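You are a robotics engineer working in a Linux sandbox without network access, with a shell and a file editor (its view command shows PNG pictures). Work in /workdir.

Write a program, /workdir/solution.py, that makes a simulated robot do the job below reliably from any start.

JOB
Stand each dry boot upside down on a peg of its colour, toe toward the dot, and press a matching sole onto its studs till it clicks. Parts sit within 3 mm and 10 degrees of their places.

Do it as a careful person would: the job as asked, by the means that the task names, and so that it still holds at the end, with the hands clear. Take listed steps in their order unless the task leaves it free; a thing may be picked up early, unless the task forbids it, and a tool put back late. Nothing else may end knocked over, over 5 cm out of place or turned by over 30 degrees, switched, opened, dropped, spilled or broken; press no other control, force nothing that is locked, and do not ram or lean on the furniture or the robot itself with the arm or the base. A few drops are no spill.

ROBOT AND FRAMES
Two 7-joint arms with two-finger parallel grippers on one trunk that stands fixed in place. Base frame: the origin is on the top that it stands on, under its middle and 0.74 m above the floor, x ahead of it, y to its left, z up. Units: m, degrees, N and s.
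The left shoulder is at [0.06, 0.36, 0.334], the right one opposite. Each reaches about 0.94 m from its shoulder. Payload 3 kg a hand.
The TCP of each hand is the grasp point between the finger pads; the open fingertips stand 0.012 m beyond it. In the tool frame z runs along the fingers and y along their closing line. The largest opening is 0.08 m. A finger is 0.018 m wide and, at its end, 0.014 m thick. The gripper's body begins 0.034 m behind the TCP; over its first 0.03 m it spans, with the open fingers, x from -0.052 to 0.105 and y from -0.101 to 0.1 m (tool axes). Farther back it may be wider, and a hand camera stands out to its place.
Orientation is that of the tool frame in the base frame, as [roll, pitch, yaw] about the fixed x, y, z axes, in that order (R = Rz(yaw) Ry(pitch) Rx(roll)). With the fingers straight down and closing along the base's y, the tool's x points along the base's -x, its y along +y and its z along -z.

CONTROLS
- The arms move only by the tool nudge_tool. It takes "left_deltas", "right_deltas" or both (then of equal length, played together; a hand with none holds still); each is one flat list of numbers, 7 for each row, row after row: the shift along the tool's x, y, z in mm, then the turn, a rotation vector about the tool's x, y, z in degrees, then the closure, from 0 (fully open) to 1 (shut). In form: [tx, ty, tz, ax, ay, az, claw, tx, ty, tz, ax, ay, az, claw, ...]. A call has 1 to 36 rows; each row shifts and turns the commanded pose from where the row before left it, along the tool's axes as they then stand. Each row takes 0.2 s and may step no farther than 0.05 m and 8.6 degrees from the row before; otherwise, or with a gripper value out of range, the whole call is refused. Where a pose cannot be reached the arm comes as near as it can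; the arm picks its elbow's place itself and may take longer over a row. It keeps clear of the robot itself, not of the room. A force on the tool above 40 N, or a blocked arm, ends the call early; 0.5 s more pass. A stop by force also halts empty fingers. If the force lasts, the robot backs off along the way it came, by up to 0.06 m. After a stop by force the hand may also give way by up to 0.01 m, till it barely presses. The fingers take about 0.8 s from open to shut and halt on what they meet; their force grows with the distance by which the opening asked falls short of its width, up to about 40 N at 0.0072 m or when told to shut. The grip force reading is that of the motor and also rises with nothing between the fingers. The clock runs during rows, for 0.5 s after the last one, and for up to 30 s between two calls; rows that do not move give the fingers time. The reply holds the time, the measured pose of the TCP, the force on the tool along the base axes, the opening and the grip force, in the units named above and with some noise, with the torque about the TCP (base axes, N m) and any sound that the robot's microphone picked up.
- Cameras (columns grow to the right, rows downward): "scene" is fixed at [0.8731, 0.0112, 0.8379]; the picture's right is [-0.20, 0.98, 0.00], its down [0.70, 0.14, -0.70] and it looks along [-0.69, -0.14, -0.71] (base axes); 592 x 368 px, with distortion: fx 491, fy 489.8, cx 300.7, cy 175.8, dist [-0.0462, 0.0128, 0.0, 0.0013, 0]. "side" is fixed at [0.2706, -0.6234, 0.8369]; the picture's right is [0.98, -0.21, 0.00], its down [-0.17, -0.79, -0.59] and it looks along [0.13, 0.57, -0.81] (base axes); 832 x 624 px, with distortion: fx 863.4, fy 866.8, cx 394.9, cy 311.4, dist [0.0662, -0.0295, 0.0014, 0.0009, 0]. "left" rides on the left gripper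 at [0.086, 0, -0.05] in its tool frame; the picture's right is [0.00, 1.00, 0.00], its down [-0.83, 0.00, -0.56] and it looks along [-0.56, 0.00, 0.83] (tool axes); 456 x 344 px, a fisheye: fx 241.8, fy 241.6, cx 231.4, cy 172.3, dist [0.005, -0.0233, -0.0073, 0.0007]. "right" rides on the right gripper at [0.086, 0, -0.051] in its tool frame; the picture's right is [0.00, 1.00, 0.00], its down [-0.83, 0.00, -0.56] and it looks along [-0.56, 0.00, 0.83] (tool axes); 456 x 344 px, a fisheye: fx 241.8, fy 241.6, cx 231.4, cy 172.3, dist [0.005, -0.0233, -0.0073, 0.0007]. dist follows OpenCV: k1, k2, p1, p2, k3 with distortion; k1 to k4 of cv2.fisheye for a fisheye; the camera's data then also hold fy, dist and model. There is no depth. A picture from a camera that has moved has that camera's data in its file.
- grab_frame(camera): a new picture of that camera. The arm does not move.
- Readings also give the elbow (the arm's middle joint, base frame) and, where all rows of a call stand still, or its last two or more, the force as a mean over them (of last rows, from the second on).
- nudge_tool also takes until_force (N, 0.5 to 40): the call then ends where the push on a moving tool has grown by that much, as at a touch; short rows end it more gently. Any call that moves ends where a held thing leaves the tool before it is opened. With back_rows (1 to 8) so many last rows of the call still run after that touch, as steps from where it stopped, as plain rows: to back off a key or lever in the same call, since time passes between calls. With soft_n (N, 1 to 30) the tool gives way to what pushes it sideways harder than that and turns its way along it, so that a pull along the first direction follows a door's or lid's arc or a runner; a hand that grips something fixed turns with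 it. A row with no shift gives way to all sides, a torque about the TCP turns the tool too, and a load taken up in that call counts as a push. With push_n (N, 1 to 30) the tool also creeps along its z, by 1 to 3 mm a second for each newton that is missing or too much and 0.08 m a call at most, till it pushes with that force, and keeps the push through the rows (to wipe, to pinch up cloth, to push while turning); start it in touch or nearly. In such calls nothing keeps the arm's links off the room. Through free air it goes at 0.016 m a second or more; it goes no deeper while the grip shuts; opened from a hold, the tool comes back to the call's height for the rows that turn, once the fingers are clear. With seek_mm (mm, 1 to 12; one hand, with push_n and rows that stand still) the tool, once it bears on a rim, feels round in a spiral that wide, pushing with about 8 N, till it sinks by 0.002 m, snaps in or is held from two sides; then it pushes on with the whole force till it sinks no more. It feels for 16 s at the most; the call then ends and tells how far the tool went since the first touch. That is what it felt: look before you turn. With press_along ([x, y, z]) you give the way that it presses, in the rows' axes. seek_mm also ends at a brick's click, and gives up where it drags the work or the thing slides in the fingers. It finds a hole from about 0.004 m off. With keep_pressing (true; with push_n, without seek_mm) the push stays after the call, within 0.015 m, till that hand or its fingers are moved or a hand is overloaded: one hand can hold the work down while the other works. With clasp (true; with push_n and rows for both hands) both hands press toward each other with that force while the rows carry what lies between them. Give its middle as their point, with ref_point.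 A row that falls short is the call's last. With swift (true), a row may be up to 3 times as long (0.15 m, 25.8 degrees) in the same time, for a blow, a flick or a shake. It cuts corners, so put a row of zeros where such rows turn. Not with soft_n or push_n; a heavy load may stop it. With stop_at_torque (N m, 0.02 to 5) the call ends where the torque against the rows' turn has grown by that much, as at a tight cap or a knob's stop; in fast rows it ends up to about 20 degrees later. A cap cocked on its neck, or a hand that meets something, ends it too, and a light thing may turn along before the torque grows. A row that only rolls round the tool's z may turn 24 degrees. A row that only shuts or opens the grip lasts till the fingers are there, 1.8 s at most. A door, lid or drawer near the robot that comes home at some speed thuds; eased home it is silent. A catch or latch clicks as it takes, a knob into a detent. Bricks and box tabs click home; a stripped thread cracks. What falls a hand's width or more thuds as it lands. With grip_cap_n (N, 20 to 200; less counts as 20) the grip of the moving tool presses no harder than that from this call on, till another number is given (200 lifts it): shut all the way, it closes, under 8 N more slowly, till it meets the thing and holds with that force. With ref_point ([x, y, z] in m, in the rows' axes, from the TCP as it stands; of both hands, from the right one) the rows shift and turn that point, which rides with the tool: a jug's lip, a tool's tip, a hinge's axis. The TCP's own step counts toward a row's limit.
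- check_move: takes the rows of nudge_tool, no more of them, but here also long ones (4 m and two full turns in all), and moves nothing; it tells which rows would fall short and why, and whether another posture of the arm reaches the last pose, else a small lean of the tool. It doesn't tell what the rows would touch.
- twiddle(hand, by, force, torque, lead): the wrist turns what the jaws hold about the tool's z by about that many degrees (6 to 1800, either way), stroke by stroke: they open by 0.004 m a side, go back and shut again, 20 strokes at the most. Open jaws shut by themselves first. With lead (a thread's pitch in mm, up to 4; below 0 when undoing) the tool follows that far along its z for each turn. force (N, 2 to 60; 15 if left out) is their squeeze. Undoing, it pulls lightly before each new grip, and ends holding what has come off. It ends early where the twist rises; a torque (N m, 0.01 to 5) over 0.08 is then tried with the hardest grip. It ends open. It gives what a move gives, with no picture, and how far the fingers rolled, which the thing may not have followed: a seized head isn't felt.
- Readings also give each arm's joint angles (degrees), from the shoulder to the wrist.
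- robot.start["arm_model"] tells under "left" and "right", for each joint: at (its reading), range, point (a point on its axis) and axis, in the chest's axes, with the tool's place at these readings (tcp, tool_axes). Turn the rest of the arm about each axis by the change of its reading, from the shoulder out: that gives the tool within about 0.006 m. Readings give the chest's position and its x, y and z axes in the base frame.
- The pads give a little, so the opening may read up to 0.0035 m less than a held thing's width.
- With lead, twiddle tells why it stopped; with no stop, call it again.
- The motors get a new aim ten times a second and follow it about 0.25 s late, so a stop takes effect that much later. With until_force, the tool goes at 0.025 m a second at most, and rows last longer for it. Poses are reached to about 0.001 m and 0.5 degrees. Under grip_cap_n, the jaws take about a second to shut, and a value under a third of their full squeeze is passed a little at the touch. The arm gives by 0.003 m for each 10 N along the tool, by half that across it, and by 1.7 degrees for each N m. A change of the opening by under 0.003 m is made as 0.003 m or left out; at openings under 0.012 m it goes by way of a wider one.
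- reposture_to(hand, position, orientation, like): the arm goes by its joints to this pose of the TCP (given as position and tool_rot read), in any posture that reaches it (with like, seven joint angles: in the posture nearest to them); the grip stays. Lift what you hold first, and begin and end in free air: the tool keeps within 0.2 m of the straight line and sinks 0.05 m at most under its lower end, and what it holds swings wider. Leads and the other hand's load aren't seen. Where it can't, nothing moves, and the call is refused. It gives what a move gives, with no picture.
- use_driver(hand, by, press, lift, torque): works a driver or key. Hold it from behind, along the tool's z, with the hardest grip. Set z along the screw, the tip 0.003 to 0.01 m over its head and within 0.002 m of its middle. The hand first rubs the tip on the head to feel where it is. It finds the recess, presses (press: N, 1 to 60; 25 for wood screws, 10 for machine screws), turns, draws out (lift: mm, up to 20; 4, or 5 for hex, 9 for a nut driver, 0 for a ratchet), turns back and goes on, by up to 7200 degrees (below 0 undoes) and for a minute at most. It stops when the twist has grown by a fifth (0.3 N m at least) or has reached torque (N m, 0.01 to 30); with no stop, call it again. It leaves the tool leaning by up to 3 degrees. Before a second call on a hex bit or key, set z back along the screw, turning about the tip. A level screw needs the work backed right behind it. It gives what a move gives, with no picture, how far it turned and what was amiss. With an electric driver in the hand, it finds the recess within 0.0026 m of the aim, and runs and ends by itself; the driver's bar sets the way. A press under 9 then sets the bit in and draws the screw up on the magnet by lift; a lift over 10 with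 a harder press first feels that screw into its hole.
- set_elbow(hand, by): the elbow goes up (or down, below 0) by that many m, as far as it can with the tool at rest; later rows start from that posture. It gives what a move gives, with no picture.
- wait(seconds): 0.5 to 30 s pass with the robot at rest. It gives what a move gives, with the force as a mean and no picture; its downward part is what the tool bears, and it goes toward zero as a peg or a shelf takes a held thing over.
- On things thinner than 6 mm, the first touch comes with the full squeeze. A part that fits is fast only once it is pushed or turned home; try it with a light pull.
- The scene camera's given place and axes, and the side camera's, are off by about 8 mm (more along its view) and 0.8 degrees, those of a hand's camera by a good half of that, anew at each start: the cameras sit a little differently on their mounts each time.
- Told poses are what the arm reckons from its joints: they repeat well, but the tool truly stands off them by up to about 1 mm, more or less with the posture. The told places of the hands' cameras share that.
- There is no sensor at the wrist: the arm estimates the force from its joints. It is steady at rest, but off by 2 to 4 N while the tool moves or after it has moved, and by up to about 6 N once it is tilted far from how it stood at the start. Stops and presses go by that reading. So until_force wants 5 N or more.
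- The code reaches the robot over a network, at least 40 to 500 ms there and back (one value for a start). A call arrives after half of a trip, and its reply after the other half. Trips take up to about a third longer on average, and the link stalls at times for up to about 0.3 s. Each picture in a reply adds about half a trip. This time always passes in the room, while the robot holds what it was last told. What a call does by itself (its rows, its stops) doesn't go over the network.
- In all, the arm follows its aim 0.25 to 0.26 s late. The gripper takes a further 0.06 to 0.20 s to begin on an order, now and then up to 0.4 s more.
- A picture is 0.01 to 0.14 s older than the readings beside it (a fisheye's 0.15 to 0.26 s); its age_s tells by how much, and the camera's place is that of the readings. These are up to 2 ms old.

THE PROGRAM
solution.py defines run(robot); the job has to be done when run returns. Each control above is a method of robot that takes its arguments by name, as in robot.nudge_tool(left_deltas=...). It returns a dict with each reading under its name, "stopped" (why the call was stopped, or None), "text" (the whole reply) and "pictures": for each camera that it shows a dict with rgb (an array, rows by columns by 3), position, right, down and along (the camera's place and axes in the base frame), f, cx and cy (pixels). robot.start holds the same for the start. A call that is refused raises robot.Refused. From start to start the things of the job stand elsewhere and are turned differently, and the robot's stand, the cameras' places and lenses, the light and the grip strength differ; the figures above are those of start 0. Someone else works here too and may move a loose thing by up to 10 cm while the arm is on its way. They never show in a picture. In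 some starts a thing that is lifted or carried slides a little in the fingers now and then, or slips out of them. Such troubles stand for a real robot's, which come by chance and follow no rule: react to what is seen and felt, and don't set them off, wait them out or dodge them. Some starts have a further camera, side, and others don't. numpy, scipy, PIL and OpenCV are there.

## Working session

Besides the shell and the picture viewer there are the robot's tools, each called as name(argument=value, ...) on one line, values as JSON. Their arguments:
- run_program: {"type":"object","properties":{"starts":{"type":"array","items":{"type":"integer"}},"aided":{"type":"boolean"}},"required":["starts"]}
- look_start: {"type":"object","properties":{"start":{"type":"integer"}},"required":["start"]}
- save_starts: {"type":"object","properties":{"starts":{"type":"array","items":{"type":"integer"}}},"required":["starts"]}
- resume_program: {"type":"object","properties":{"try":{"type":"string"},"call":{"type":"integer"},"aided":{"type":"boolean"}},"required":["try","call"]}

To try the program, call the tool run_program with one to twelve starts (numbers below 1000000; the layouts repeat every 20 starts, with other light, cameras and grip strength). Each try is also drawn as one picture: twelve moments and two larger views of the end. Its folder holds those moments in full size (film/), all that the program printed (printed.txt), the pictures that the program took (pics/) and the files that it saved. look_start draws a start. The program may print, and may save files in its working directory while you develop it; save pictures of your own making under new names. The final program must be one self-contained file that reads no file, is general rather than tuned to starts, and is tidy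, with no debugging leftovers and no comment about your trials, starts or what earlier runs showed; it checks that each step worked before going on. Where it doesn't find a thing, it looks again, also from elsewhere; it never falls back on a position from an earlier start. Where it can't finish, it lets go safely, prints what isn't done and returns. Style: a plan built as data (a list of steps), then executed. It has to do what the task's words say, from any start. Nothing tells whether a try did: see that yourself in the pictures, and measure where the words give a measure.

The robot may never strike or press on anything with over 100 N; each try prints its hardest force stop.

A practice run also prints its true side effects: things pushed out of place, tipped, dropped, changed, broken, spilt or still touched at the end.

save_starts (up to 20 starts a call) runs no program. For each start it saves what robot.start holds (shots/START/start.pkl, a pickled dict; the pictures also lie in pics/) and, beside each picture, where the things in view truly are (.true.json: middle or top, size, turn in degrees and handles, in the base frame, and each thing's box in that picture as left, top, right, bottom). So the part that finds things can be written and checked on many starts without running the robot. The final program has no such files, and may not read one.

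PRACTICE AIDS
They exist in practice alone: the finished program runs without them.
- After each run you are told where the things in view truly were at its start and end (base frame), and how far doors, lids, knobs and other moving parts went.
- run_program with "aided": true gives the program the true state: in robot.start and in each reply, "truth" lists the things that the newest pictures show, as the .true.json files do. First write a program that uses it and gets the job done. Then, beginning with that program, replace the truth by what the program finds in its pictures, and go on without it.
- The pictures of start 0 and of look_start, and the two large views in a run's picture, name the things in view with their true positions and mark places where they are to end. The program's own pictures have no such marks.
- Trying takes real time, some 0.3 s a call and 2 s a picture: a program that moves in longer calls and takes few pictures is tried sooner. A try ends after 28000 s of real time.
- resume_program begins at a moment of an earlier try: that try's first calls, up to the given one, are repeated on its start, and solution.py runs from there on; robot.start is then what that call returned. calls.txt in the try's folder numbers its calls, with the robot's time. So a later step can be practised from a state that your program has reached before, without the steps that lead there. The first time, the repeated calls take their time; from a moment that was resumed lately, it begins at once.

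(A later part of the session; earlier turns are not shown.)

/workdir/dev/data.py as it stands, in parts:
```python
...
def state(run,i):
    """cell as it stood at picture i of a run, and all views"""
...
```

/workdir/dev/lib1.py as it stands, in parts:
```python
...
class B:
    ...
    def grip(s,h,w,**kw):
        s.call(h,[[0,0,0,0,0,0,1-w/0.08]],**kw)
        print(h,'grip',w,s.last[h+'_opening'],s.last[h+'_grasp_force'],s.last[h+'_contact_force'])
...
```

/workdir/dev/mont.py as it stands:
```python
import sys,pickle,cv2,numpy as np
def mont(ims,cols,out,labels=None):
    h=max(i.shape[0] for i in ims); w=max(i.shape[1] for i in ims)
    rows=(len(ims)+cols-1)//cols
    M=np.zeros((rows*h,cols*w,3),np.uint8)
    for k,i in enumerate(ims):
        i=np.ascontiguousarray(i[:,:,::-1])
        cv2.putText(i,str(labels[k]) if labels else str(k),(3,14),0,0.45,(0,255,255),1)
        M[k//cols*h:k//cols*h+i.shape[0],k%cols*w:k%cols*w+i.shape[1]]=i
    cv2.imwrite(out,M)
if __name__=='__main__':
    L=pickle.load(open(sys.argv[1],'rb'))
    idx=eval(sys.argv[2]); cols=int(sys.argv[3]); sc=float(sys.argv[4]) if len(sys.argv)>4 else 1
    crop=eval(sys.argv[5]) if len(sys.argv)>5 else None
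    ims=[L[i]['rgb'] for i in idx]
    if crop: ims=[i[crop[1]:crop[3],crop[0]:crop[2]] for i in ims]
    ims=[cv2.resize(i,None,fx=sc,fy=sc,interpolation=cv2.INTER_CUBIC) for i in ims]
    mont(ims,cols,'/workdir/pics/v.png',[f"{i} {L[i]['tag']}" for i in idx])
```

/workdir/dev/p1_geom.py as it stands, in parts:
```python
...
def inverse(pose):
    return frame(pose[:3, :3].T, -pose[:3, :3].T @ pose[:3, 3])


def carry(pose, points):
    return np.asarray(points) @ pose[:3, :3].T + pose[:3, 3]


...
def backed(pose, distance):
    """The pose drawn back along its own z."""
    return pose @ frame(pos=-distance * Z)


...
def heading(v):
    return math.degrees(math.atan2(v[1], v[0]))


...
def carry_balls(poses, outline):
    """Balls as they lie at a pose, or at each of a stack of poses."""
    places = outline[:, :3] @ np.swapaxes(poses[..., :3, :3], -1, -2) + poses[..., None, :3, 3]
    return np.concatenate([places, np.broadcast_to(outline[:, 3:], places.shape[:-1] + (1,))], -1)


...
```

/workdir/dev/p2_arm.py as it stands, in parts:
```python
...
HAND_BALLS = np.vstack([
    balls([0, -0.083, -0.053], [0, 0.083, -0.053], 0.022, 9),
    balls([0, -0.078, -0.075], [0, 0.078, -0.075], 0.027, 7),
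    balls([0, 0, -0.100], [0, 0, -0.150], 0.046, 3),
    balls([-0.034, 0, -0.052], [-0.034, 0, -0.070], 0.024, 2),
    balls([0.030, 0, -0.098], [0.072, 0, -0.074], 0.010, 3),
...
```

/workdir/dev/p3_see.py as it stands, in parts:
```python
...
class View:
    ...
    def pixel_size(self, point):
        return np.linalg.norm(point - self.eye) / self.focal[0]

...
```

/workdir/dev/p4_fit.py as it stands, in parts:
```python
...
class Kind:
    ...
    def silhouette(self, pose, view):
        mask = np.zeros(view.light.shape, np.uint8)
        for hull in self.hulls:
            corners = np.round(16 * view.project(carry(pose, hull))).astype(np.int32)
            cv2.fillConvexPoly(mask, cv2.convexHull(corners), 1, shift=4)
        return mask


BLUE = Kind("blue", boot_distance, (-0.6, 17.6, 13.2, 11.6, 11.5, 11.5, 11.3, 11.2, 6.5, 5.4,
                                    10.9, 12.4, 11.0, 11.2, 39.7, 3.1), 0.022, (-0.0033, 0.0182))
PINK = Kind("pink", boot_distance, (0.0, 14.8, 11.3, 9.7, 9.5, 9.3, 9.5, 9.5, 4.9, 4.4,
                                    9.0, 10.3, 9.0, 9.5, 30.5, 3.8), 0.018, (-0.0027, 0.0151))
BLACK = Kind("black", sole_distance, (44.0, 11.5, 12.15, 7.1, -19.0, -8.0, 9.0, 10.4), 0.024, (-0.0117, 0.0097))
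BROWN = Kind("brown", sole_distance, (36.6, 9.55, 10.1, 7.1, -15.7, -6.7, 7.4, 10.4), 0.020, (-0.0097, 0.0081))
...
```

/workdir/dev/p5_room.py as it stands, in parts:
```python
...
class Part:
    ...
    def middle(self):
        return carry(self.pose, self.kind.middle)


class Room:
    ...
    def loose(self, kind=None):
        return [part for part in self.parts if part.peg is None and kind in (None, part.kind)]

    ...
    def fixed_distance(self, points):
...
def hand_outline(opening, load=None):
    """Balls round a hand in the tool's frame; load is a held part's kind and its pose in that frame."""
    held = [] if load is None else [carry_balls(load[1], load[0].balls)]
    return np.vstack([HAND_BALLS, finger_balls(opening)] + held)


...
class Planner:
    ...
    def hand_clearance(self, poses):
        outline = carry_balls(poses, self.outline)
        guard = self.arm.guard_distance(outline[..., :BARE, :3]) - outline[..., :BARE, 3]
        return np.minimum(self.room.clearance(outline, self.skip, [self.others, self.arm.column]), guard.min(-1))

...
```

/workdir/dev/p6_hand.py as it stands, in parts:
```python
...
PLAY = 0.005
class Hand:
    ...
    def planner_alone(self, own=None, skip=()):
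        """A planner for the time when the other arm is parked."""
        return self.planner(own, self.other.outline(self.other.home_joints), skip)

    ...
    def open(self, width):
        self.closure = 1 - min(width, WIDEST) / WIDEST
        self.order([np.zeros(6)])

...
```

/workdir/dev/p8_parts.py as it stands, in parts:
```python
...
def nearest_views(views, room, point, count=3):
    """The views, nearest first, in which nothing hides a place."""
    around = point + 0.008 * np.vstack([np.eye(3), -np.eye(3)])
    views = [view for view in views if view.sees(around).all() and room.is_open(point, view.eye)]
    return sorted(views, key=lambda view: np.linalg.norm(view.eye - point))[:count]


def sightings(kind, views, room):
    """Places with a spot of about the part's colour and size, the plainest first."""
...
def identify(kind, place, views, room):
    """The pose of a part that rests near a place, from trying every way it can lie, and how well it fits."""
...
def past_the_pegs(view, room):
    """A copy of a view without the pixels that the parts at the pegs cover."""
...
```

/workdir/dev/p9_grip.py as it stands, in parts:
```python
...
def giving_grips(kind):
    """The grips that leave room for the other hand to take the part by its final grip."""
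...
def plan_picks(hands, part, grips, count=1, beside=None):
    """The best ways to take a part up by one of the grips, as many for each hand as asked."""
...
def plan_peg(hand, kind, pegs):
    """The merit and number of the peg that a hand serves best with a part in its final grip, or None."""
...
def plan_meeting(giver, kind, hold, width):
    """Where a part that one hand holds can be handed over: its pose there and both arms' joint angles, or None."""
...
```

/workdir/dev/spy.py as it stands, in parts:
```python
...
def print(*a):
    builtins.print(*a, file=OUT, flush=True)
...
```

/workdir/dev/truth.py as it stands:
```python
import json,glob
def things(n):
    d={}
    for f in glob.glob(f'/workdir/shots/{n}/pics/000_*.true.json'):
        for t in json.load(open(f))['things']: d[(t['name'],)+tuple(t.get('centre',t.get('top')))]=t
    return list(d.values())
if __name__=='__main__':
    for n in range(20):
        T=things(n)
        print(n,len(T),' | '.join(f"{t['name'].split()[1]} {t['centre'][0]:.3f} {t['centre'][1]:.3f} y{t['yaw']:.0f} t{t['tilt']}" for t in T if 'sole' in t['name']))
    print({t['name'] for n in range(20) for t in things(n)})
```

View /workdir/pics/v.png

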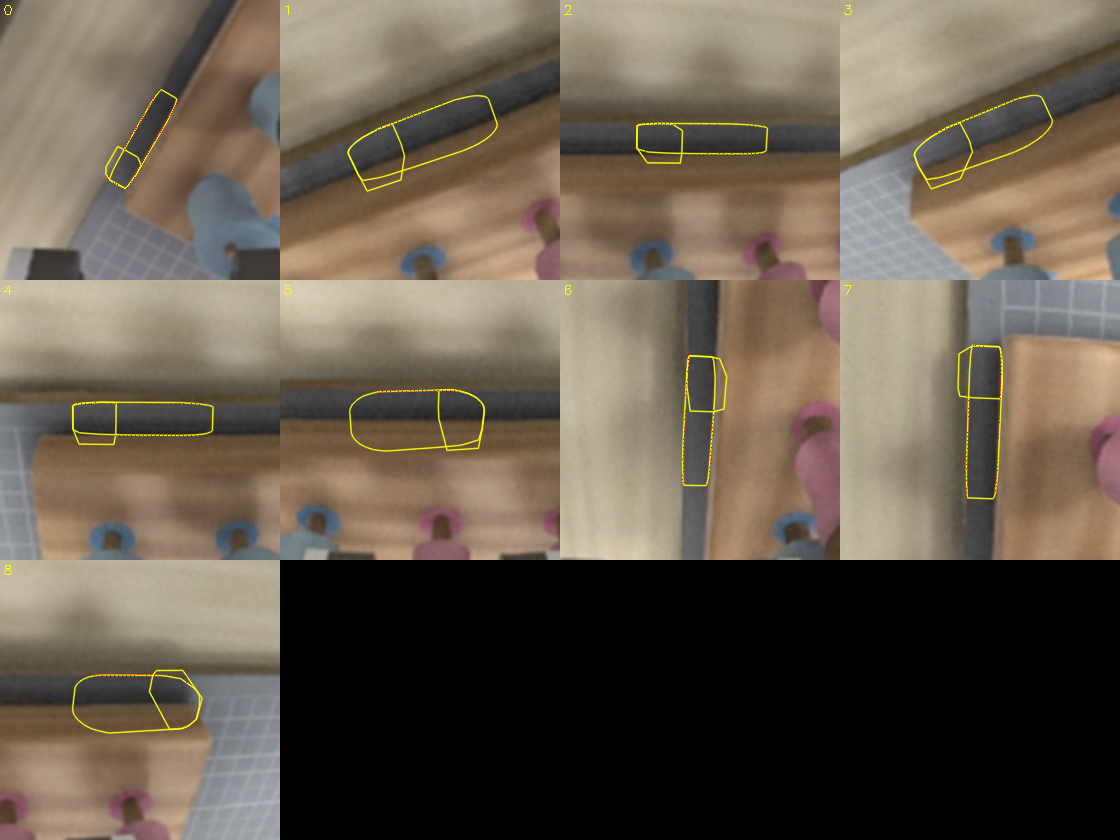

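```bash
cd /workdir; cat > dev/t14.py <<'E'
exec(open('/workdir/dev/data.py').read())
def so(kind, pose, views):
    values = []
    for view in views:
        mask, likeness = kind.silhouette(pose, view), view.likeness(kind.colour)
        away = cv2.distanceTransform(1 - mask, cv2.DIST_L2, 3)
        band = (away > 2.5) & (away < 3 + 0.005 / view.pixel_size(pose[:3, 3])) & (view.free > 0)
        if band.any() and (mask * view.free).any():
            i=likeness[mask * view.free > 0].mean()
            values.append([i - likeness[band].mean(), i-np.percentile(likeness[band],85), i-np.percentile(likeness[band],92)])
    return np.mean(values,0) if values else None
for n in sys.argv[1:]:
    run=f'018_start{n}'
    idx=[21]+[int(l.split()[1]) for l in open(f'/workdir/runs/{run}/trace.txt') if ' plan ' in l and 'sole' in l or 'unsure' in l]
    for i in idx:
        cell,V=state(run,min(i,20) if i==21 else i); room=cell.room
        views=[past_the_pegs(v,room) for v in (V[:20] if i==21 else V[i-2:i])]
        T=[t for v in (V[:20] if i==21 else V[i-2:i]) for t in v.d['truth']]
        for kind in (BLACK,):
          for p in sightings(kind,views,room)[:5]:
            seen=nearest_views(views,room,p)
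            if not seen: continue
            pose,q=identify(kind,p,seen,room); m=carry(pose,kind.middle)
            real=any(kind.colour in t['name'] and np.linalg.norm(m-t['centre'])<0.012 for t in T)
            if q>0.25 or real: print(n,i,'REAL' if real else '    ',m,len(seen),round(np.linalg.norm(seen[0].eye-m),2),'q',round(q,2),round(pose[2,2],2),so(kind,pose,seen).round(2))
E
python3 dev/t14.py 0 3 16 > /tmp/a.txt & python3 dev/t14.py 10 15 19 > /tmp/b.txt; wait; cat /tmp/a.txt /tmp/b.txt
```

```text
0 21 REAL [ 0.4058 -0.0889  0.0037] 3 0.26 q 0.85 1.0 [0.66 0.64 0.56]
0 21 REAL [0.1189 0.0507 0.0045] 3 0.22 q 0.73 1.0 [0.74 0.74 0.74]
0 76      [ 0.1784 -0.064   0.0195] 1 0.22 q 0.56 -0.27 [ 0.46  0.55 -0.08]
0 76      [ 0.1772 -0.1328  0.022 ] 1 0.17 q 0.48 0.15 [ 0.42  0.22 -0.09]
0 78      [ 0.1728 -0.0953  0.0224] 2 0.1 q 0.44 0.45 [0.49 0.55 0.32]
0 78      [ 0.172  -0.1105  0.0238] 1 0.1 q 0.48 0.46 [0.49 0.44 0.18]
0 78      [ 0.1739 -0.004   0.0207] 1 0.23 q 0.52 0.45 [ 0.42  0.49 -0.06]
0 91 REAL [ 0.4071 -0.0916  0.0055] 1 0.27 q 0.63 0.96 [0.7  0.71 0.71]
0 96 REAL [ 0.4064 -0.0927  0.005 ] 1 0.23 q 0.6 0.97 [0.75 0.75 0.75]
0 96 REAL [0.1181 0.0498 0.0032] 1 0.26 q 0.97 1.0 [0.57 0.57 0.57]
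0 96      [0.282  0.0067 0.0109] 2 0.18 q 0.34 -0.99 [0.32 0.19 0.13]
0 105 REAL [ 0.4052 -0.0883  0.0046] 2 0.15 q 0.94 1.0 [0.81 0.81 0.81]
0 105      [ 0.2839 -0.1128  0.0201] 1 0.15 q 0.28 -0.28 [ 0.39  0.15 -0.03]
0 105      [ 0.2823 -0.0776  0.0136] 1 0.17 q 0.35 1.0 [ 0.33  0.08 -0.13]
0 114 REAL [0.1189 0.0515 0.0049] 2 0.15 q 0.87 0.99 [0.8 0.8 0.8]
0 114      [ 0.1761 -0.0285  0.0161] 2 0.16 q 0.44 0.79 [0.42 0.49 0.14]
0 114      [ 0.1768 -0.0662  0.015 ] 2 0.17 q 0.49 0.8 [ 0.42  0.5  -0.11]
0 118 REAL [ 0.3306 -0.1555  0.0135] 2 0.15 q 0.9 1.0 [0.66 0.5  0.43]
0 123 REAL [ 0.3294 -0.1899  0.0132] 2 0.15 q 0.82 1.0 [0.61 0.45 0.39]
3 21 REAL [ 0.1113 -0.0109  0.0046] 3 0.21 q 0.86 1.0 [0.73 0.73 0.73]
3 21 REAL [0.1092 0.098  0.0041] 3 0.2 q 0.91 1.0 [0.73 0.73 0.73]
3 52 REAL [0.104  0.0924 0.0015] 1 0.29 q 0.75 0.98 [0.73 0.73 0.73]
3 76      [0.2769 0.0751 0.0179] 2 0.13 q 0.29 0.06 [0.33 0.09 0.  ]
3 76      [0.2423 0.1542 0.0211] 1 0.14 q 0.27 0.15 [0.33 0.23 0.13]
3 98 REAL [0.1091 0.0983 0.0044] 2 0.15 q 0.93 1.0 [0.76 0.76 0.76]
3 98 REAL [ 0.1115 -0.0113  0.0034] 1 0.17 q 0.89 0.99 [0.69 0.69 0.69]
3 98      [0.1751 0.099  0.02  ] 1 0.15 q 0.5 0.39 [0.39 0.45 0.09]
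3 98      [ 0.1742 -0.0145  0.0192] 1 0.18 q 0.35 0.47 [0.33 0.29 0.12]
3 106 REAL [ 0.1108 -0.0109  0.0062] 2 0.15 q 0.84 1.0 [0.67 0.67 0.67]
3 108 REAL [ 0.1463 -0.071   0.0053] 2 0.15 q 0.89 1.0 [0.72 0.72 0.72]
3 108      [0.1737 0.0338 0.0224] 2 0.14 q 0.28 0.41 [ 0.34  0.42 -0.16]
3 108      [0.1735 0.0465 0.0181] 2 0.14 q 0.37 -0.75 [ 0.34  0.41 -0.13]
3 108      [0.1717 0.128  0.0217] 1 0.25 q 0.32 0.55 [ 0.31  0.07 -0.15]
16 21 REAL [0.4154 0.02   0.0029] 3 0.27 q 0.71 1.0 [0.71 0.71 0.71]
16 21 REAL [0.0996 0.235  0.0041] 3 0.29 q 0.78 1.0 [0.63 0.63 0.63]
16 76 REAL [0.1016 0.2381 0.0042] 1 0.27 q 0.94 1.0 [0.56 0.56 0.56]
16 76      [ 0.1778 -0.0178  0.0204] 2 0.13 q 0.29 0.11 [0.34 0.19 0.02]
16 76      [0.1786 0.0533 0.0205] 2 0.14 q 0.3 0.11 [ 0.35  0.43 -0.17]
16 78 REAL [0.4133 0.021  0.0045] 1 0.23 q 0.83 1.0 [0.64 0.64 0.64]
16 83 REAL [0.4149 0.0207 0.0036] 1 0.17 q 0.93 1.0 [0.82 0.82 0.82]
16 83      [0.6425 0.3026 0.0139] 1 0.54 q 0.4 0.03 [0.28 0.19 0.02]
16 92 REAL [0.1011 0.2363 0.0045] 1 0.28 q 0.92 1.0 [0.57 0.57 0.57]
16 92 REAL [0.4189 0.0179 0.001 ] 1 0.33 q 0.75 -0.99 [0.43 0.34 0.31]
16 92      [0.1754 0.1135 0.0208] 2 0.16 q 0.26 0.36 [ 0.35  0.26 -0.09]
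16 92      [0.1739 0.055  0.0219] 2 0.14 q 0.25 0.38 [ 0.36  0.45 -0.18]
16 92      [0.1727 0.0209 0.021 ] 2 0.13 q 0.26 -0.38 [ 0.36  0.45 -0.2 ]
16 94 REAL [0.101  0.2377 0.0038] 1 0.23 q 0.92 1.0 [0.64 0.64 0.64]
16 94      [0.1769 0.0364 0.0216] 2 0.11 q 0.27 0.15 [ 0.33  0.42 -0.22]
16 102 REAL [0.1    0.2344 0.005 ] 2 0.19 q 0.8 1.0 [0.74 0.74 0.74]
16 104 REAL [0.0991 0.1373 0.005 ] 2 0.14 q 0.93 1.0 [0.79 0.79 0.79]
16 104      [0.1695 0.0968 0.0243] 1 0.16 q 0.57 0.54 [ 0.47  0.55 -0.05]
16 121 REAL [0.4147 0.0204 0.0047] 2 0.14 q 0.94 1.0 [0.78 0.78 0.78]
16 121 REAL [ 0.3286 -0.0485  0.0129] 1 0.15 q 0.9 1.0 [0.74 0.63 0.56]
16 121      [ 0.283  -0.0062  0.0134] 1 0.18 q 0.28 -1.0 [0.3  0.2  0.08]
16 121      [0.2784 0.1139 0.014 ] 1 0.25 q 0.27 0.84 [0.29 0.18 0.07]
16 130 REAL [ 0.3296 -0.049   0.014 ] 2 0.14 q 0.82 1.0 [0.66 0.56 0.49]
16 130      [ 0.2135 -0.0477  0.021 ] 1 0.16 q 0.28 0.37 [0.32 0.16 0.12]
16 130      [0.6471 0.2951 0.0134] 1 0.54 q 0.32 0.05 [0.28 0.2  0.16]
16 135 REAL [ 0.3289 -0.0552  0.0144] 2 0.14 q 0.9 1.0 [0.61 0.45 0.39]
10 21 REAL [ 0.1918 -0.2767  0.0038] 3 0.35 q 0.78 1.0 [0.59 0.59 0.59]
10 21 REAL [ 0.2819 -0.0192  0.0139] 3 0.21 q 0.88 1.0 [0.77 0.67 0.62]
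10 76 REAL [ 0.2817 -0.0184  0.0148] 2 0.14 q 0.9 1.0 [0.72 0.56 0.5 ]
10 80 REAL [ 0.2819 -0.0192  0.0133] 2 0.17 q 0.91 1.0 [0.67 0.53 0.47]
10 93 REAL [ 0.2826 -0.0193  0.0126] 1 0.18 q 0.93 1.0 [0.77 0.64 0.56]
10 93      [0.2257 0.0167 0.0224] 1 0.13 q 0.29 -0.08 [ 0.32  0.05 -0.15]
10 102 REAL [ 0.2822 -0.0188  0.0138] 2 0.15 q 0.9 1.0 [0.61 0.49 0.42]
10 102      [0.6131 0.3544 0.0047] 1 0.58 q 0.7 -0.99 [0.43 0.28 0.26]
10 102      [ 0.1622 -0.049   0.0207] 1 0.15 q 0.29 -0.28 [0.31 0.1  0.02]
10 102      [ 0.2269 -0.007   0.0177] 2 0.13 q 0.3 0.08 [0.33 0.14 0.03]
10 107 REAL [ 0.28   -0.0199  0.0137] 2 0.15 q 0.84 1.0 [0.6  0.47 0.41]
10 107      [0.6474 0.2594 0.0153] 1 0.53 q 0.54 0.0 [0.36 0.28 0.27]
10 116 REAL [ 0.192  -0.2761  0.0044] 2 0.15 q 0.93 1.0 [0.77 0.77 0.77]
10 118 REAL [ 0.2116 -0.2426  0.0039] 2 0.15 q 0.91 1.0 [0.79 0.79 0.79]
10 122 REAL [ 0.2788 -0.0907  0.0125] 1 0.27 q 0.93 1.0 [0.78 0.7  0.67]
10 122      [ 0.1276 -0.0142  0.0223] 1 0.2 q 0.54 0.02 [0.43 0.5  0.1 ]
10 126 REAL [ 0.2792 -0.0897  0.0131] 2 0.16 q 0.86 1.0 [0.65 0.55 0.51]
15 21 REAL [ 0.2889 -0.3544  0.0045] 3 0.34 q 0.78 1.0 [0.59 0.59 0.59]
15 21 REAL [0.416  0.2113 0.0047] 3 0.26 q 0.66 0.99 [0.69 0.69 0.69]
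15 77 REAL [ 0.2929 -0.3568  0.0062] 1 0.33 q 0.66 0.96 [0.62 0.62 0.62]
15 77      [ 0.1747 -0.0944  0.0207] 2 0.17 q 0.3 0.33 [ 0.35  0.34 -0.2 ]
15 77      [ 0.1744 -0.0016  0.0208] 2 0.19 q 0.27 0.33 [ 0.35  0.2  -0.1 ]
15 77      [ 0.174  -0.0627  0.0218] 2 0.18 q 0.3 0.34 [ 0.34  0.38 -0.24]
15 77      [ 0.1747 -0.1261  0.0212] 2 0.16 q 0.27 0.33 [ 0.33  0.16 -0.01]
15 81 REAL [0.4154 0.2114 0.0037] 2 0.27 q 0.89 1.0 [0.6 0.6 0.6]
15 90      [ 0.172  -0.1164  0.0217] 1 0.16 q 0.59 0.5 [ 0.5   0.58 -0.04]
15 90      [-0.0081  0.2854  0.0084] 1 0.37 q 0.34 -0.95 [ 0.35  0.01 -0.01]
15 90      [ 0.1697 -0.0685  0.0248] 1 0.14 q 0.5 0.52 [ 0.46  0.55 -0.1 ]
15 90      [ 0.1694 -0.0282  0.0234] 1 0.15 q 0.52 -0.52 [ 0.45  0.53 -0.11]
15 92      [ 0.1743 -0.063   0.0199] 1 0.22 q 0.46 0.44 [ 0.47  0.55 -0.09]
15 92      [ 0.1712 -0.0028  0.0231] 2 0.15 q 0.41 0.51 [ 0.44  0.5  -0.09]
15 92      [ 0.1734 -0.1229  0.0223] 1 0.26 q 0.58 0.41 [ 0.42  0.11 -0.14]
15 92      [ 0.1726 -0.0911  0.0216] 1 0.24 q 0.49 0.48 [ 0.48  0.56 -0.05]
15 96 REAL [0.4168 0.2061 0.0064] 1 0.33 q 0.93 -1.0 [0.63 0.63 0.63]
15 105 REAL [ 0.2889 -0.3548  0.003 ] 2 0.15 q 0.76 1.0 [0.85 0.85 0.85]
15 114      [ 0.1724 -0.0038  0.0223] 2 0.15 q 0.26 0.41 [ 0.34  0.31 -0.09]
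15 114      [ 0.1728 -0.0588  0.0223] 2 0.14 q 0.26 0.41 [ 0.36  0.44 -0.14]
15 114      [ 0.1729 -0.1069  0.0227] 2 0.15 q 0.28 0.4 [ 0.35  0.34 -0.13]
15 114      [ 0.1736 -0.1248  0.0218] 2 0.15 q 0.29 0.38 [0.34 0.27 0.11]
15 116 REAL [0.4144 0.2119 0.0039] 1 0.43 q 0.77 1.0 [0.35 0.34 0.29]
15 116      [ 0.1796 -0.0878  0.0216] 2 0.17 q 0.25 -0.03 [ 0.31  0.35 -0.1 ]
15 116      [0.1782 0.0176 0.0192] 2 0.14 q 0.25 0.01 [ 0.31  0.2  -0.05]
15 118 REAL [0.4162 0.2106 0.0041] 2 0.15 q 0.9 1.0 [0.77 0.77 0.77]
19 21 REAL [0.1305 0.1042 0.0052] 3 0.19 q 0.8 1.0 [0.75 0.75 0.75]
19 21 REAL [0.3363 0.34   0.0045] 3 0.31 q 0.78 1.0 [0.55 0.55 0.55]
19 90 REAL [0.1304 0.1052 0.0023] 2 0.2 q 0.84 1.0 [0.74 0.74 0.74]
19 90      [0.1748 0.0731 0.0206] 1 0.19 q 0.49 -0.23 [ 0.46  0.56 -0.1 ]
19 90      [0.175  0.111  0.0201] 1 0.2 q 0.49 -0.23 [0.45 0.31 0.05]
19 90      [ 0.176  -0.0028  0.0208] 2 0.14 q 0.46 0.24 [ 0.4   0.33 -0.11]
19 90      [ 0.1756 -0.0315  0.0215] 1 0.14 q 0.43 0.22 [ 0.38  0.28 -0.03]
19 101 REAL [0.3397 0.3417 0.0042] 1 0.43 q 0.42 1.0 [0.23 0.08 0.06]
19 101 REAL [0.1312 0.1059 0.005 ] 2 0.16 q 0.61 0.97 [0.76 0.76 0.76]
19 101      [0.1863 0.1178 0.0047] 2 0.2 q 0.57 0.77 [0.44 0.33 0.1 ]
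19 105      [ 0.2227 -0.0506  0.0226] 1 0.15 q 0.36 0.46 [0.31 0.14 0.1 ]
19 146 REAL [0.3362 0.3401 0.0045] 2 0.14 q 0.91 1.0 [0.82 0.82 0.82]
```

```bash
cd /workdir; cat dev/bench.py dev/b4.py; cat > dev/t15.py <<'E'
exec(open('/workdir/dev/data.py').read())
for n in (0,19,10):
    cell,V=state(f'018_start{n}',21); room=cell.room
    for h in cell.hands:
        print(n,h.name,[(round(plan_peg(h,k,[p])[0]) if plan_peg(h,k,[p]) else None) for k,p in ((BLUE,0),(BLUE,1),(PINK,2),(PINK,3),(BLACK,0),(BLACK,1),(BROWN,2),(BROWN,3))])
E
python3 dev/t15.py
```

```text
exec(open('/workdir/dev/data.py').read())
from truth import things
def layout(n,mounted):
    S=pickle.load(open(f'/workdir/shots/{n}/start.pkl','rb')); cell=Cell(type('R',(),{'start':S})()); room=cell.room; T=things(n)
    b=min((t['centre'] for t in T if 'blue' in t['name']),key=lambda c:c[1]); m=np.array([b[0]+0.053,b[1]+0.204,MAT_TOP])
    room.mat=frame(pos=m); room.block=frame(pos=[m[0]-0.048,m[1],BLOCK_TOP]); room.colours=['blue','blue','pink','pink']
    for t in T:
        if 'sole' in t['name']:
            c=np.array(t['centre']); k=BLACK if 'black' in t['name'] else BROWN
            if all(np.linalg.norm(p.middle-c)>0.015 for p in room.parts):
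                p=Part(k,frame(turn(Z,t['yaw']-90),[c[0],c[1],room.support(c)])); p.tilt=t['tilt']; room.parts.append(p)
    if mounted:
        for i,c in enumerate(room.colours):
            p=Part(BOOT_FOR[c],room.place_for(BOOT_FOR[c],i)); p.peg=i; room.parts.append(p)
    else:
        for k,pos,yaw,s in ((BLUE,(-0.071,-0.204,0.0207),69,-1),(BLUE,(0.024,0.128,0.0209),-35,1),(PINK,(0.034,-0.149,0.019),120,-1),(PINK,(-0.05,0.189,0.019),15,1)):
            room.parts.append(Part(k,frame(turn(Z,yaw)@turn(X,-90*s),[m[0]+pos[0],m[1]+pos[1],pos[2]])))
    for h in cell.hands: put(cell,h,h.home_joints)
    return cell
def put(cell,h,q):
    P=h.arm.reach(q); cell.readings=dict(cell.readings)
    cell.readings.update({h.name+'_position':P[:3,3],h.name+'_tool_rot':Rotation.from_matrix(P[:3,:3]).as_euler('xyz',degrees=True),h.name+'_joint angles':q})
def show(part,pick):
    t=part.pose@pick.grip.pose
    return f"{pick.hand.name[0]} m{pick.merit:.0f} c{pick.grip.cost:.0f} w{pick.grip.width*1000:.0f} t{math.degrees(math.acos(min(1,-t[2,2]))):.0f} {pick.joints.round().astype(int).tolist()}"
def test(cell,p):
    room=cell.room; col=p.kind.colour if p.kind.is_boot else {'black':'blue','brown':'pink'}[p.kind.colour]
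    pegs=[i for i in range(4) if room.colours[i]==col]
    plan=plan_fetch(cell,p,pegs)
    if plan: return 'direct '+show(p,plan[0])+(' handed' if plan[1] else ''),plan[0]
    picks=plan_picks(cell.hands,p,all_grips(p.kind),3)
    pick=next((k for k in picks if plan_put_down(k.hand,p.kind,inverse(k.grip.pose),k.grip.width)),None)
    return ('reloc  '+show(p,pick),pick) if pick else (f'NONE {len(picks)}',None)
exec(open('/workdir/dev/bench.py').read())
def routes(cell,h,q,own=None):
    try:
        pl=h.planner_alone(own); r=pl.route(h.home_joints,q); return len([1 for a,b in zip([h.home_joints]+r,r) for _ in pl.pieces(a,b)])
    except NoWay: return 'NOWAY'
for n in map(int,sys.argv[1:]):
    cell=layout(n,True); room=cell.room
    print(n,'pegs',[max((lambda r:round(r[0]) if r else 0)(plan_peg(h,k,[i])) for h in cell.hands) for i,k in enumerate((BLACK,BLACK,BROWN,BROWN))])
    for p in room.loose():
        if p.middle[0]>0.3 and abs(p.middle[1])<0.25 or p.tilt: continue
        s,pick=test(cell,p)
        if pick: s+=f' legs {routes(cell,pick.hand,pick.joints,hand_outline(pick.grip.width+0.01))}'
        if not pick or pick.merit<FAIR_MERIT:
            t0=time.time(); d=plan_drag(cell,p)
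            s+='\n         drag '+(f"{d.hand.name[0]} m{d.merit:.0f} {d.shift.round(3)} lean {math.degrees(math.acos(min(1,-d.tool[2,2]))):.0f} {d.joints.round().astype(int).tolist()} free {d.hand.planner_alone(hand_outline(0),[p]).hand_clearance(d.tool):.4f} legs {routes(cell,d.hand,d.joints,hand_outline(0))} {time.time()-t0:.0f}s" if d else 'NONE')
            if d:
                old=p.pose; p.pose=shifted(old,d.shift); s+=' -> '+test(cell,p)[0]; p.pose=old
        print('   ',p.kind.colour,p.middle[:2].round(3),s,flush=True)
0 left [269, 270, 260, 269, 270, 269, 271, 269]
0 right [165, 243, 262, 272, None, 244, 263, 273]
19 left [273, 263, 243, None, 274, 251, 243, None]
19 right [269, 272, 270, 269, 270, 273, 270, 269]
10 left [274, 254, 218, None, 274, 255, 219, None]
10 right [259, 272, 270, 270, 260, 273, 266, 271]
```

```bash
cd /workdir; cat > dev/t15.py <<'E'
exec(open('/workdir/dev/data.py').read())
for i in (35,39,44,49,54):
    cell,V=state(f'018_start19',i); room=cell.room
    part=max(room.loose(PINK),key=lambda p:p.quality); print(i,part.middle,heading(part.pose[:3,0]),[(p.kind.colour,p.middle.round(2).tolist()) for p in room.loose()])
    print('  ',{h.name:plan_peg(h,PINK,[3]) for h in cell.hands})
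    for pick in plan_picks(cell.hands,part,giving_grips(PINK),3):
        print('  ',pick.hand.name,round(pick.merit),round(pick.grip.cost),pick.grip.width,bool(plan_meeting(pick.hand,PINK,inverse(pick.grip.pose),pick.grip.width)))
E
python3 dev/t15.py
```

```text
35 [0.2248 0.2517 0.0193] 14.757296300390482 [('blue', [0.31, 0.19, 0.02]), ('blue', [0.22, -0.16, 0.02]), ('black', [0.13, 0.1, 0.0]), ('black', [0.34, 0.34, 0.0]), ('brown', [0.13, 0.01, 0.0]), ('brown', [0.42, 0.01, 0.0]), ('brown', [0.1, -0.53, 0.01]), ('blue', [0.32, 0.2, 0.01]), ('pink', [0.22, 0.25, 0.02])]
   {'left': None, 'right': (np.float64(268.3937905315037), 3)}
39 [0.3276 0.0164 0.0195] 44.837919442901004 [('blue', [0.31, 0.19, 0.02]), ('blue', [0.22, -0.16, 0.02]), ('black', [0.34, 0.34, 0.0]), ('brown', [0.13, 0.01, 0.0]), ('brown', [0.42, 0.01, 0.0]), ('brown', [0.1, -0.53, 0.01]), ('blue', [0.32, 0.2, 0.01]), ('pink', [0.33, 0.02, 0.02]), ('black', [0.2, -0.08, 0.02])]
   {'left': None, 'right': (np.float64(268.3937905315037), 3)}
44 [0.3292 0.015  0.0193] 46.34985384348269 [('blue', [0.31, 0.19, 0.02]), ('blue', [0.22, -0.16, 0.02]), ('black', [0.34, 0.34, 0.0]), ('brown', [0.13, 0.01, 0.0]), ('brown', [0.42, 0.01, 0.0]), ('brown', [0.1, -0.53, 0.01]), ('blue', [0.32, 0.2, 0.01]), ('blue', [0.21, -0.15, 0.03]), ('blue', [0.31, 0.21, 0.01]), ('pink', [0.33, 0.01, 0.02]), ('black', [0.12, 0.1, 0.01])]
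   {'left': None, 'right': (np.float64(268.3937905315037), 3)}
49 [0.3292 0.0153 0.0192] 45.65539720795801 [('blue', [0.31, 0.19, 0.02]), ('blue', [0.22, -0.16, 0.02]), ('black', [0.34, 0.34, 0.0]), ('brown', [0.13, 0.01, 0.0]), ('brown', [0.42, 0.01, 0.0]), ('brown', [0.1, -0.53, 0.01]), ('blue', [0.32, 0.2, 0.01]), ('blue', [0.21, -0.15, 0.03]), ('blue', [0.31, 0.21, 0.01]), ('black', [0.12, 0.1, 0.01]), ('pink', [0.33, 0.02, 0.02])]
   {'left': None, 'right': (np.float64(268.3937905315037), 3)}
54 [0.3288 0.0149 0.0192] 45.180924830577325 [('blue', [0.31, 0.19, 0.02]), ('blue', [0.22, -0.16, 0.02]), ('black', [0.34, 0.34, 0.0]), ('brown', [0.13, 0.01, 0.0]), ('brown', [0.42, 0.01, 0.0]), ('brown', [0.1, -0.53, 0.01]), ('blue', [0.32, 0.2, 0.01]), ('blue', [0.21, -0.15, 0.03]), ('blue', [0.31, 0.21, 0.01]), ('black', [0.12, 0.1, 0.01]), ('pink', [0.33, 0.01, 0.02])]
   {'left': None, 'right': (np.float64(268.3937905315037), 3)}
   right 231 12 0.0195 True
   left 230 12 0.0195 True
```

```bash
cd /workdir; cat > dev/t15.py <<'E'
exec(open('/workdir/dev/data.py').read())
cell,V=state(f'018_start19',54); room=cell.room
part=max(room.loose(PINK),key=lambda p:p.quality)
pick=[p for p in plan_picks(cell.hands,part,giving_grips(PINK),3) if p.hand.name=='left'][0]; print(pick.grip, pick.joints)
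for i in (39,44,49,54):
    cell,V=state(f'018_start19',i); room=cell.room
    part=max(room.loose(PINK),key=lambda p:p.quality); h=cell.hands[0]
    pl=h.planner_alone(hand_outline(pick.grip.width+2*PLAY),[part]); tool=part.pose@pick.grip.pose
    B=carry_balls(tool,pl.outline); d=room.fixed_distance(B[:,:3])-B[:,3]
    print(i,tool[:3,2],tool[:3,3],[round(float(pl.hand_clearance(backed(tool,b))),4) for b in (0,0.01,0.02,0.04)],d.argmin(),len(HAND_BALLS),B[d.argmin()])
print(collections.Counter((round(g.cost),round(g.width,4),round(float(g.pose[1,2]),2)) for g in giving_grips(PINK) if abs(g.pose[1,2])>0.6))
E
python3 dev/t15.py
```

```text
Grip(pose=array([[-0.    ,  1.    ,  0.    ,  0.    ],
       [ 0.2588,  0.    ,  0.9659, -0.0077],
       [ 0.9659,  0.    , -0.2588,  0.0276],
       [ 0.    ,  0.    ,  0.    ,  1.    ]]), width=0.0195, cost=np.float64(11.79326531280166)) [ 56.5556  14.6968  -0.5766 160.1386  10.2621  -9.5885   1.    ]
39 [ 0.1776 -0.1519 -0.9723] [0.3147 0.0241 0.0275] [0.0005, 0.0005, 0.0037, 0.0162] 28 29 [0.238  0.1001 0.0664 0.021 ]
44 [ 0.1714 -0.17   -0.9704] [0.3162 0.0225 0.0274] [-0.0017, -0.002, 0.0011, 0.0139] 28 29 [0.2379 0.0974 0.0653 0.021 ]
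49 [ 0.1706 -0.1862 -0.9676] [0.3162 0.0231 0.0271] [0.0009, 0.0003, 0.003, 0.0149] 28 29 [0.2388 0.0995 0.0638 0.021 ]
54 [ 0.1676 -0.191  -0.9672] [0.3159 0.0229 0.0271] [0.0016, 0.0011, 0.0032, 0.0148] 28 29 [0.2392 0.1    0.0637 0.021 ]
Counter({(11, 0.0195, -0.71): 4, (11, 0.0195, 0.71): 4, (0, 0.0195, -0.71): 2, (8, 0.0195, -0.71): 2, (3, 0.0195, -0.71): 2, (0, 0.0195, 0.71): 2, (8, 0.0195, 0.71): 2, (3, 0.0195, 0.71): 2, (45, 0.0353, -0.71): 2, (45, 0.0353, 0.71): 2, (5, 0.0195, 0.87): 1, (13, 0.0195, 0.87): 1, (3, 0.0195, 0.87): 1, (11, 0.0195, 0.87): 1, (14, 0.0195, 0.97): 1, (23, 0.0195, 0.97): 1, (12, 0.0195, 0.97): 1, (21, 0.0195, 0.97): 1, (14, 0.0195, -0.97): 1, (23, 0.0195, -0.97): 1, (12, 0.0195, -0.97): 1, (21, 0.0195, -0.97): 1, (5, 0.0195, -0.87): 1, (13, 0.0195, -0.87): 1, (3, 0.0195, -0.87): 1, (11, 0.0195, -0.87): 1, (40, 0.0353, -0.71): 1, (47, 0.0353, -0.71): 1, (48, 0.0353, -0.71): 1, (38, 0.0353, -0.71): 1, (46, 0.0353, -0.71): 1, (35, 0.0353, 0.71): 1, (41, 0.0353, 0.71): 1, (33, 0.0353, 0.71): 1, (39, 0.0353, 0.71): 1, (43, 0.0353, 0.71): 1, (39, 0.0353, 0.87): 1, (49, 0.0353, 0.87): 1, (46, 0.0353, 0.87): 1, (37, 0.0353, 0.87): 1, (48, 0.0353, 0.87): 1, (45, 0.0353, 0.87): 1, (39, 0.0353, -0.87): 1, (49, 0.0353, -0.87): 1, (46, 0.0353, -0.87): 1, (37, 0.0353, -0.87): 1, (48, 0.0353, -0.87): 1, (45, 0.0353, -0.87): 1, (35, 0.0353, -0.71): 1, (41, 0.0353, -0.71): 1, (33, 0.0353, -0.71): 1, (39, 0.0353, -0.71): 1, (43, 0.0353, -0.71): 1, (40, 0.0353, 0.71): 1, (47, 0.0353, 0.71): 1, (48, 0.0353, 0.71): 1, (38, 0.0353, 0.71): 1, (46, 0.0353, 0.71): 1})
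```

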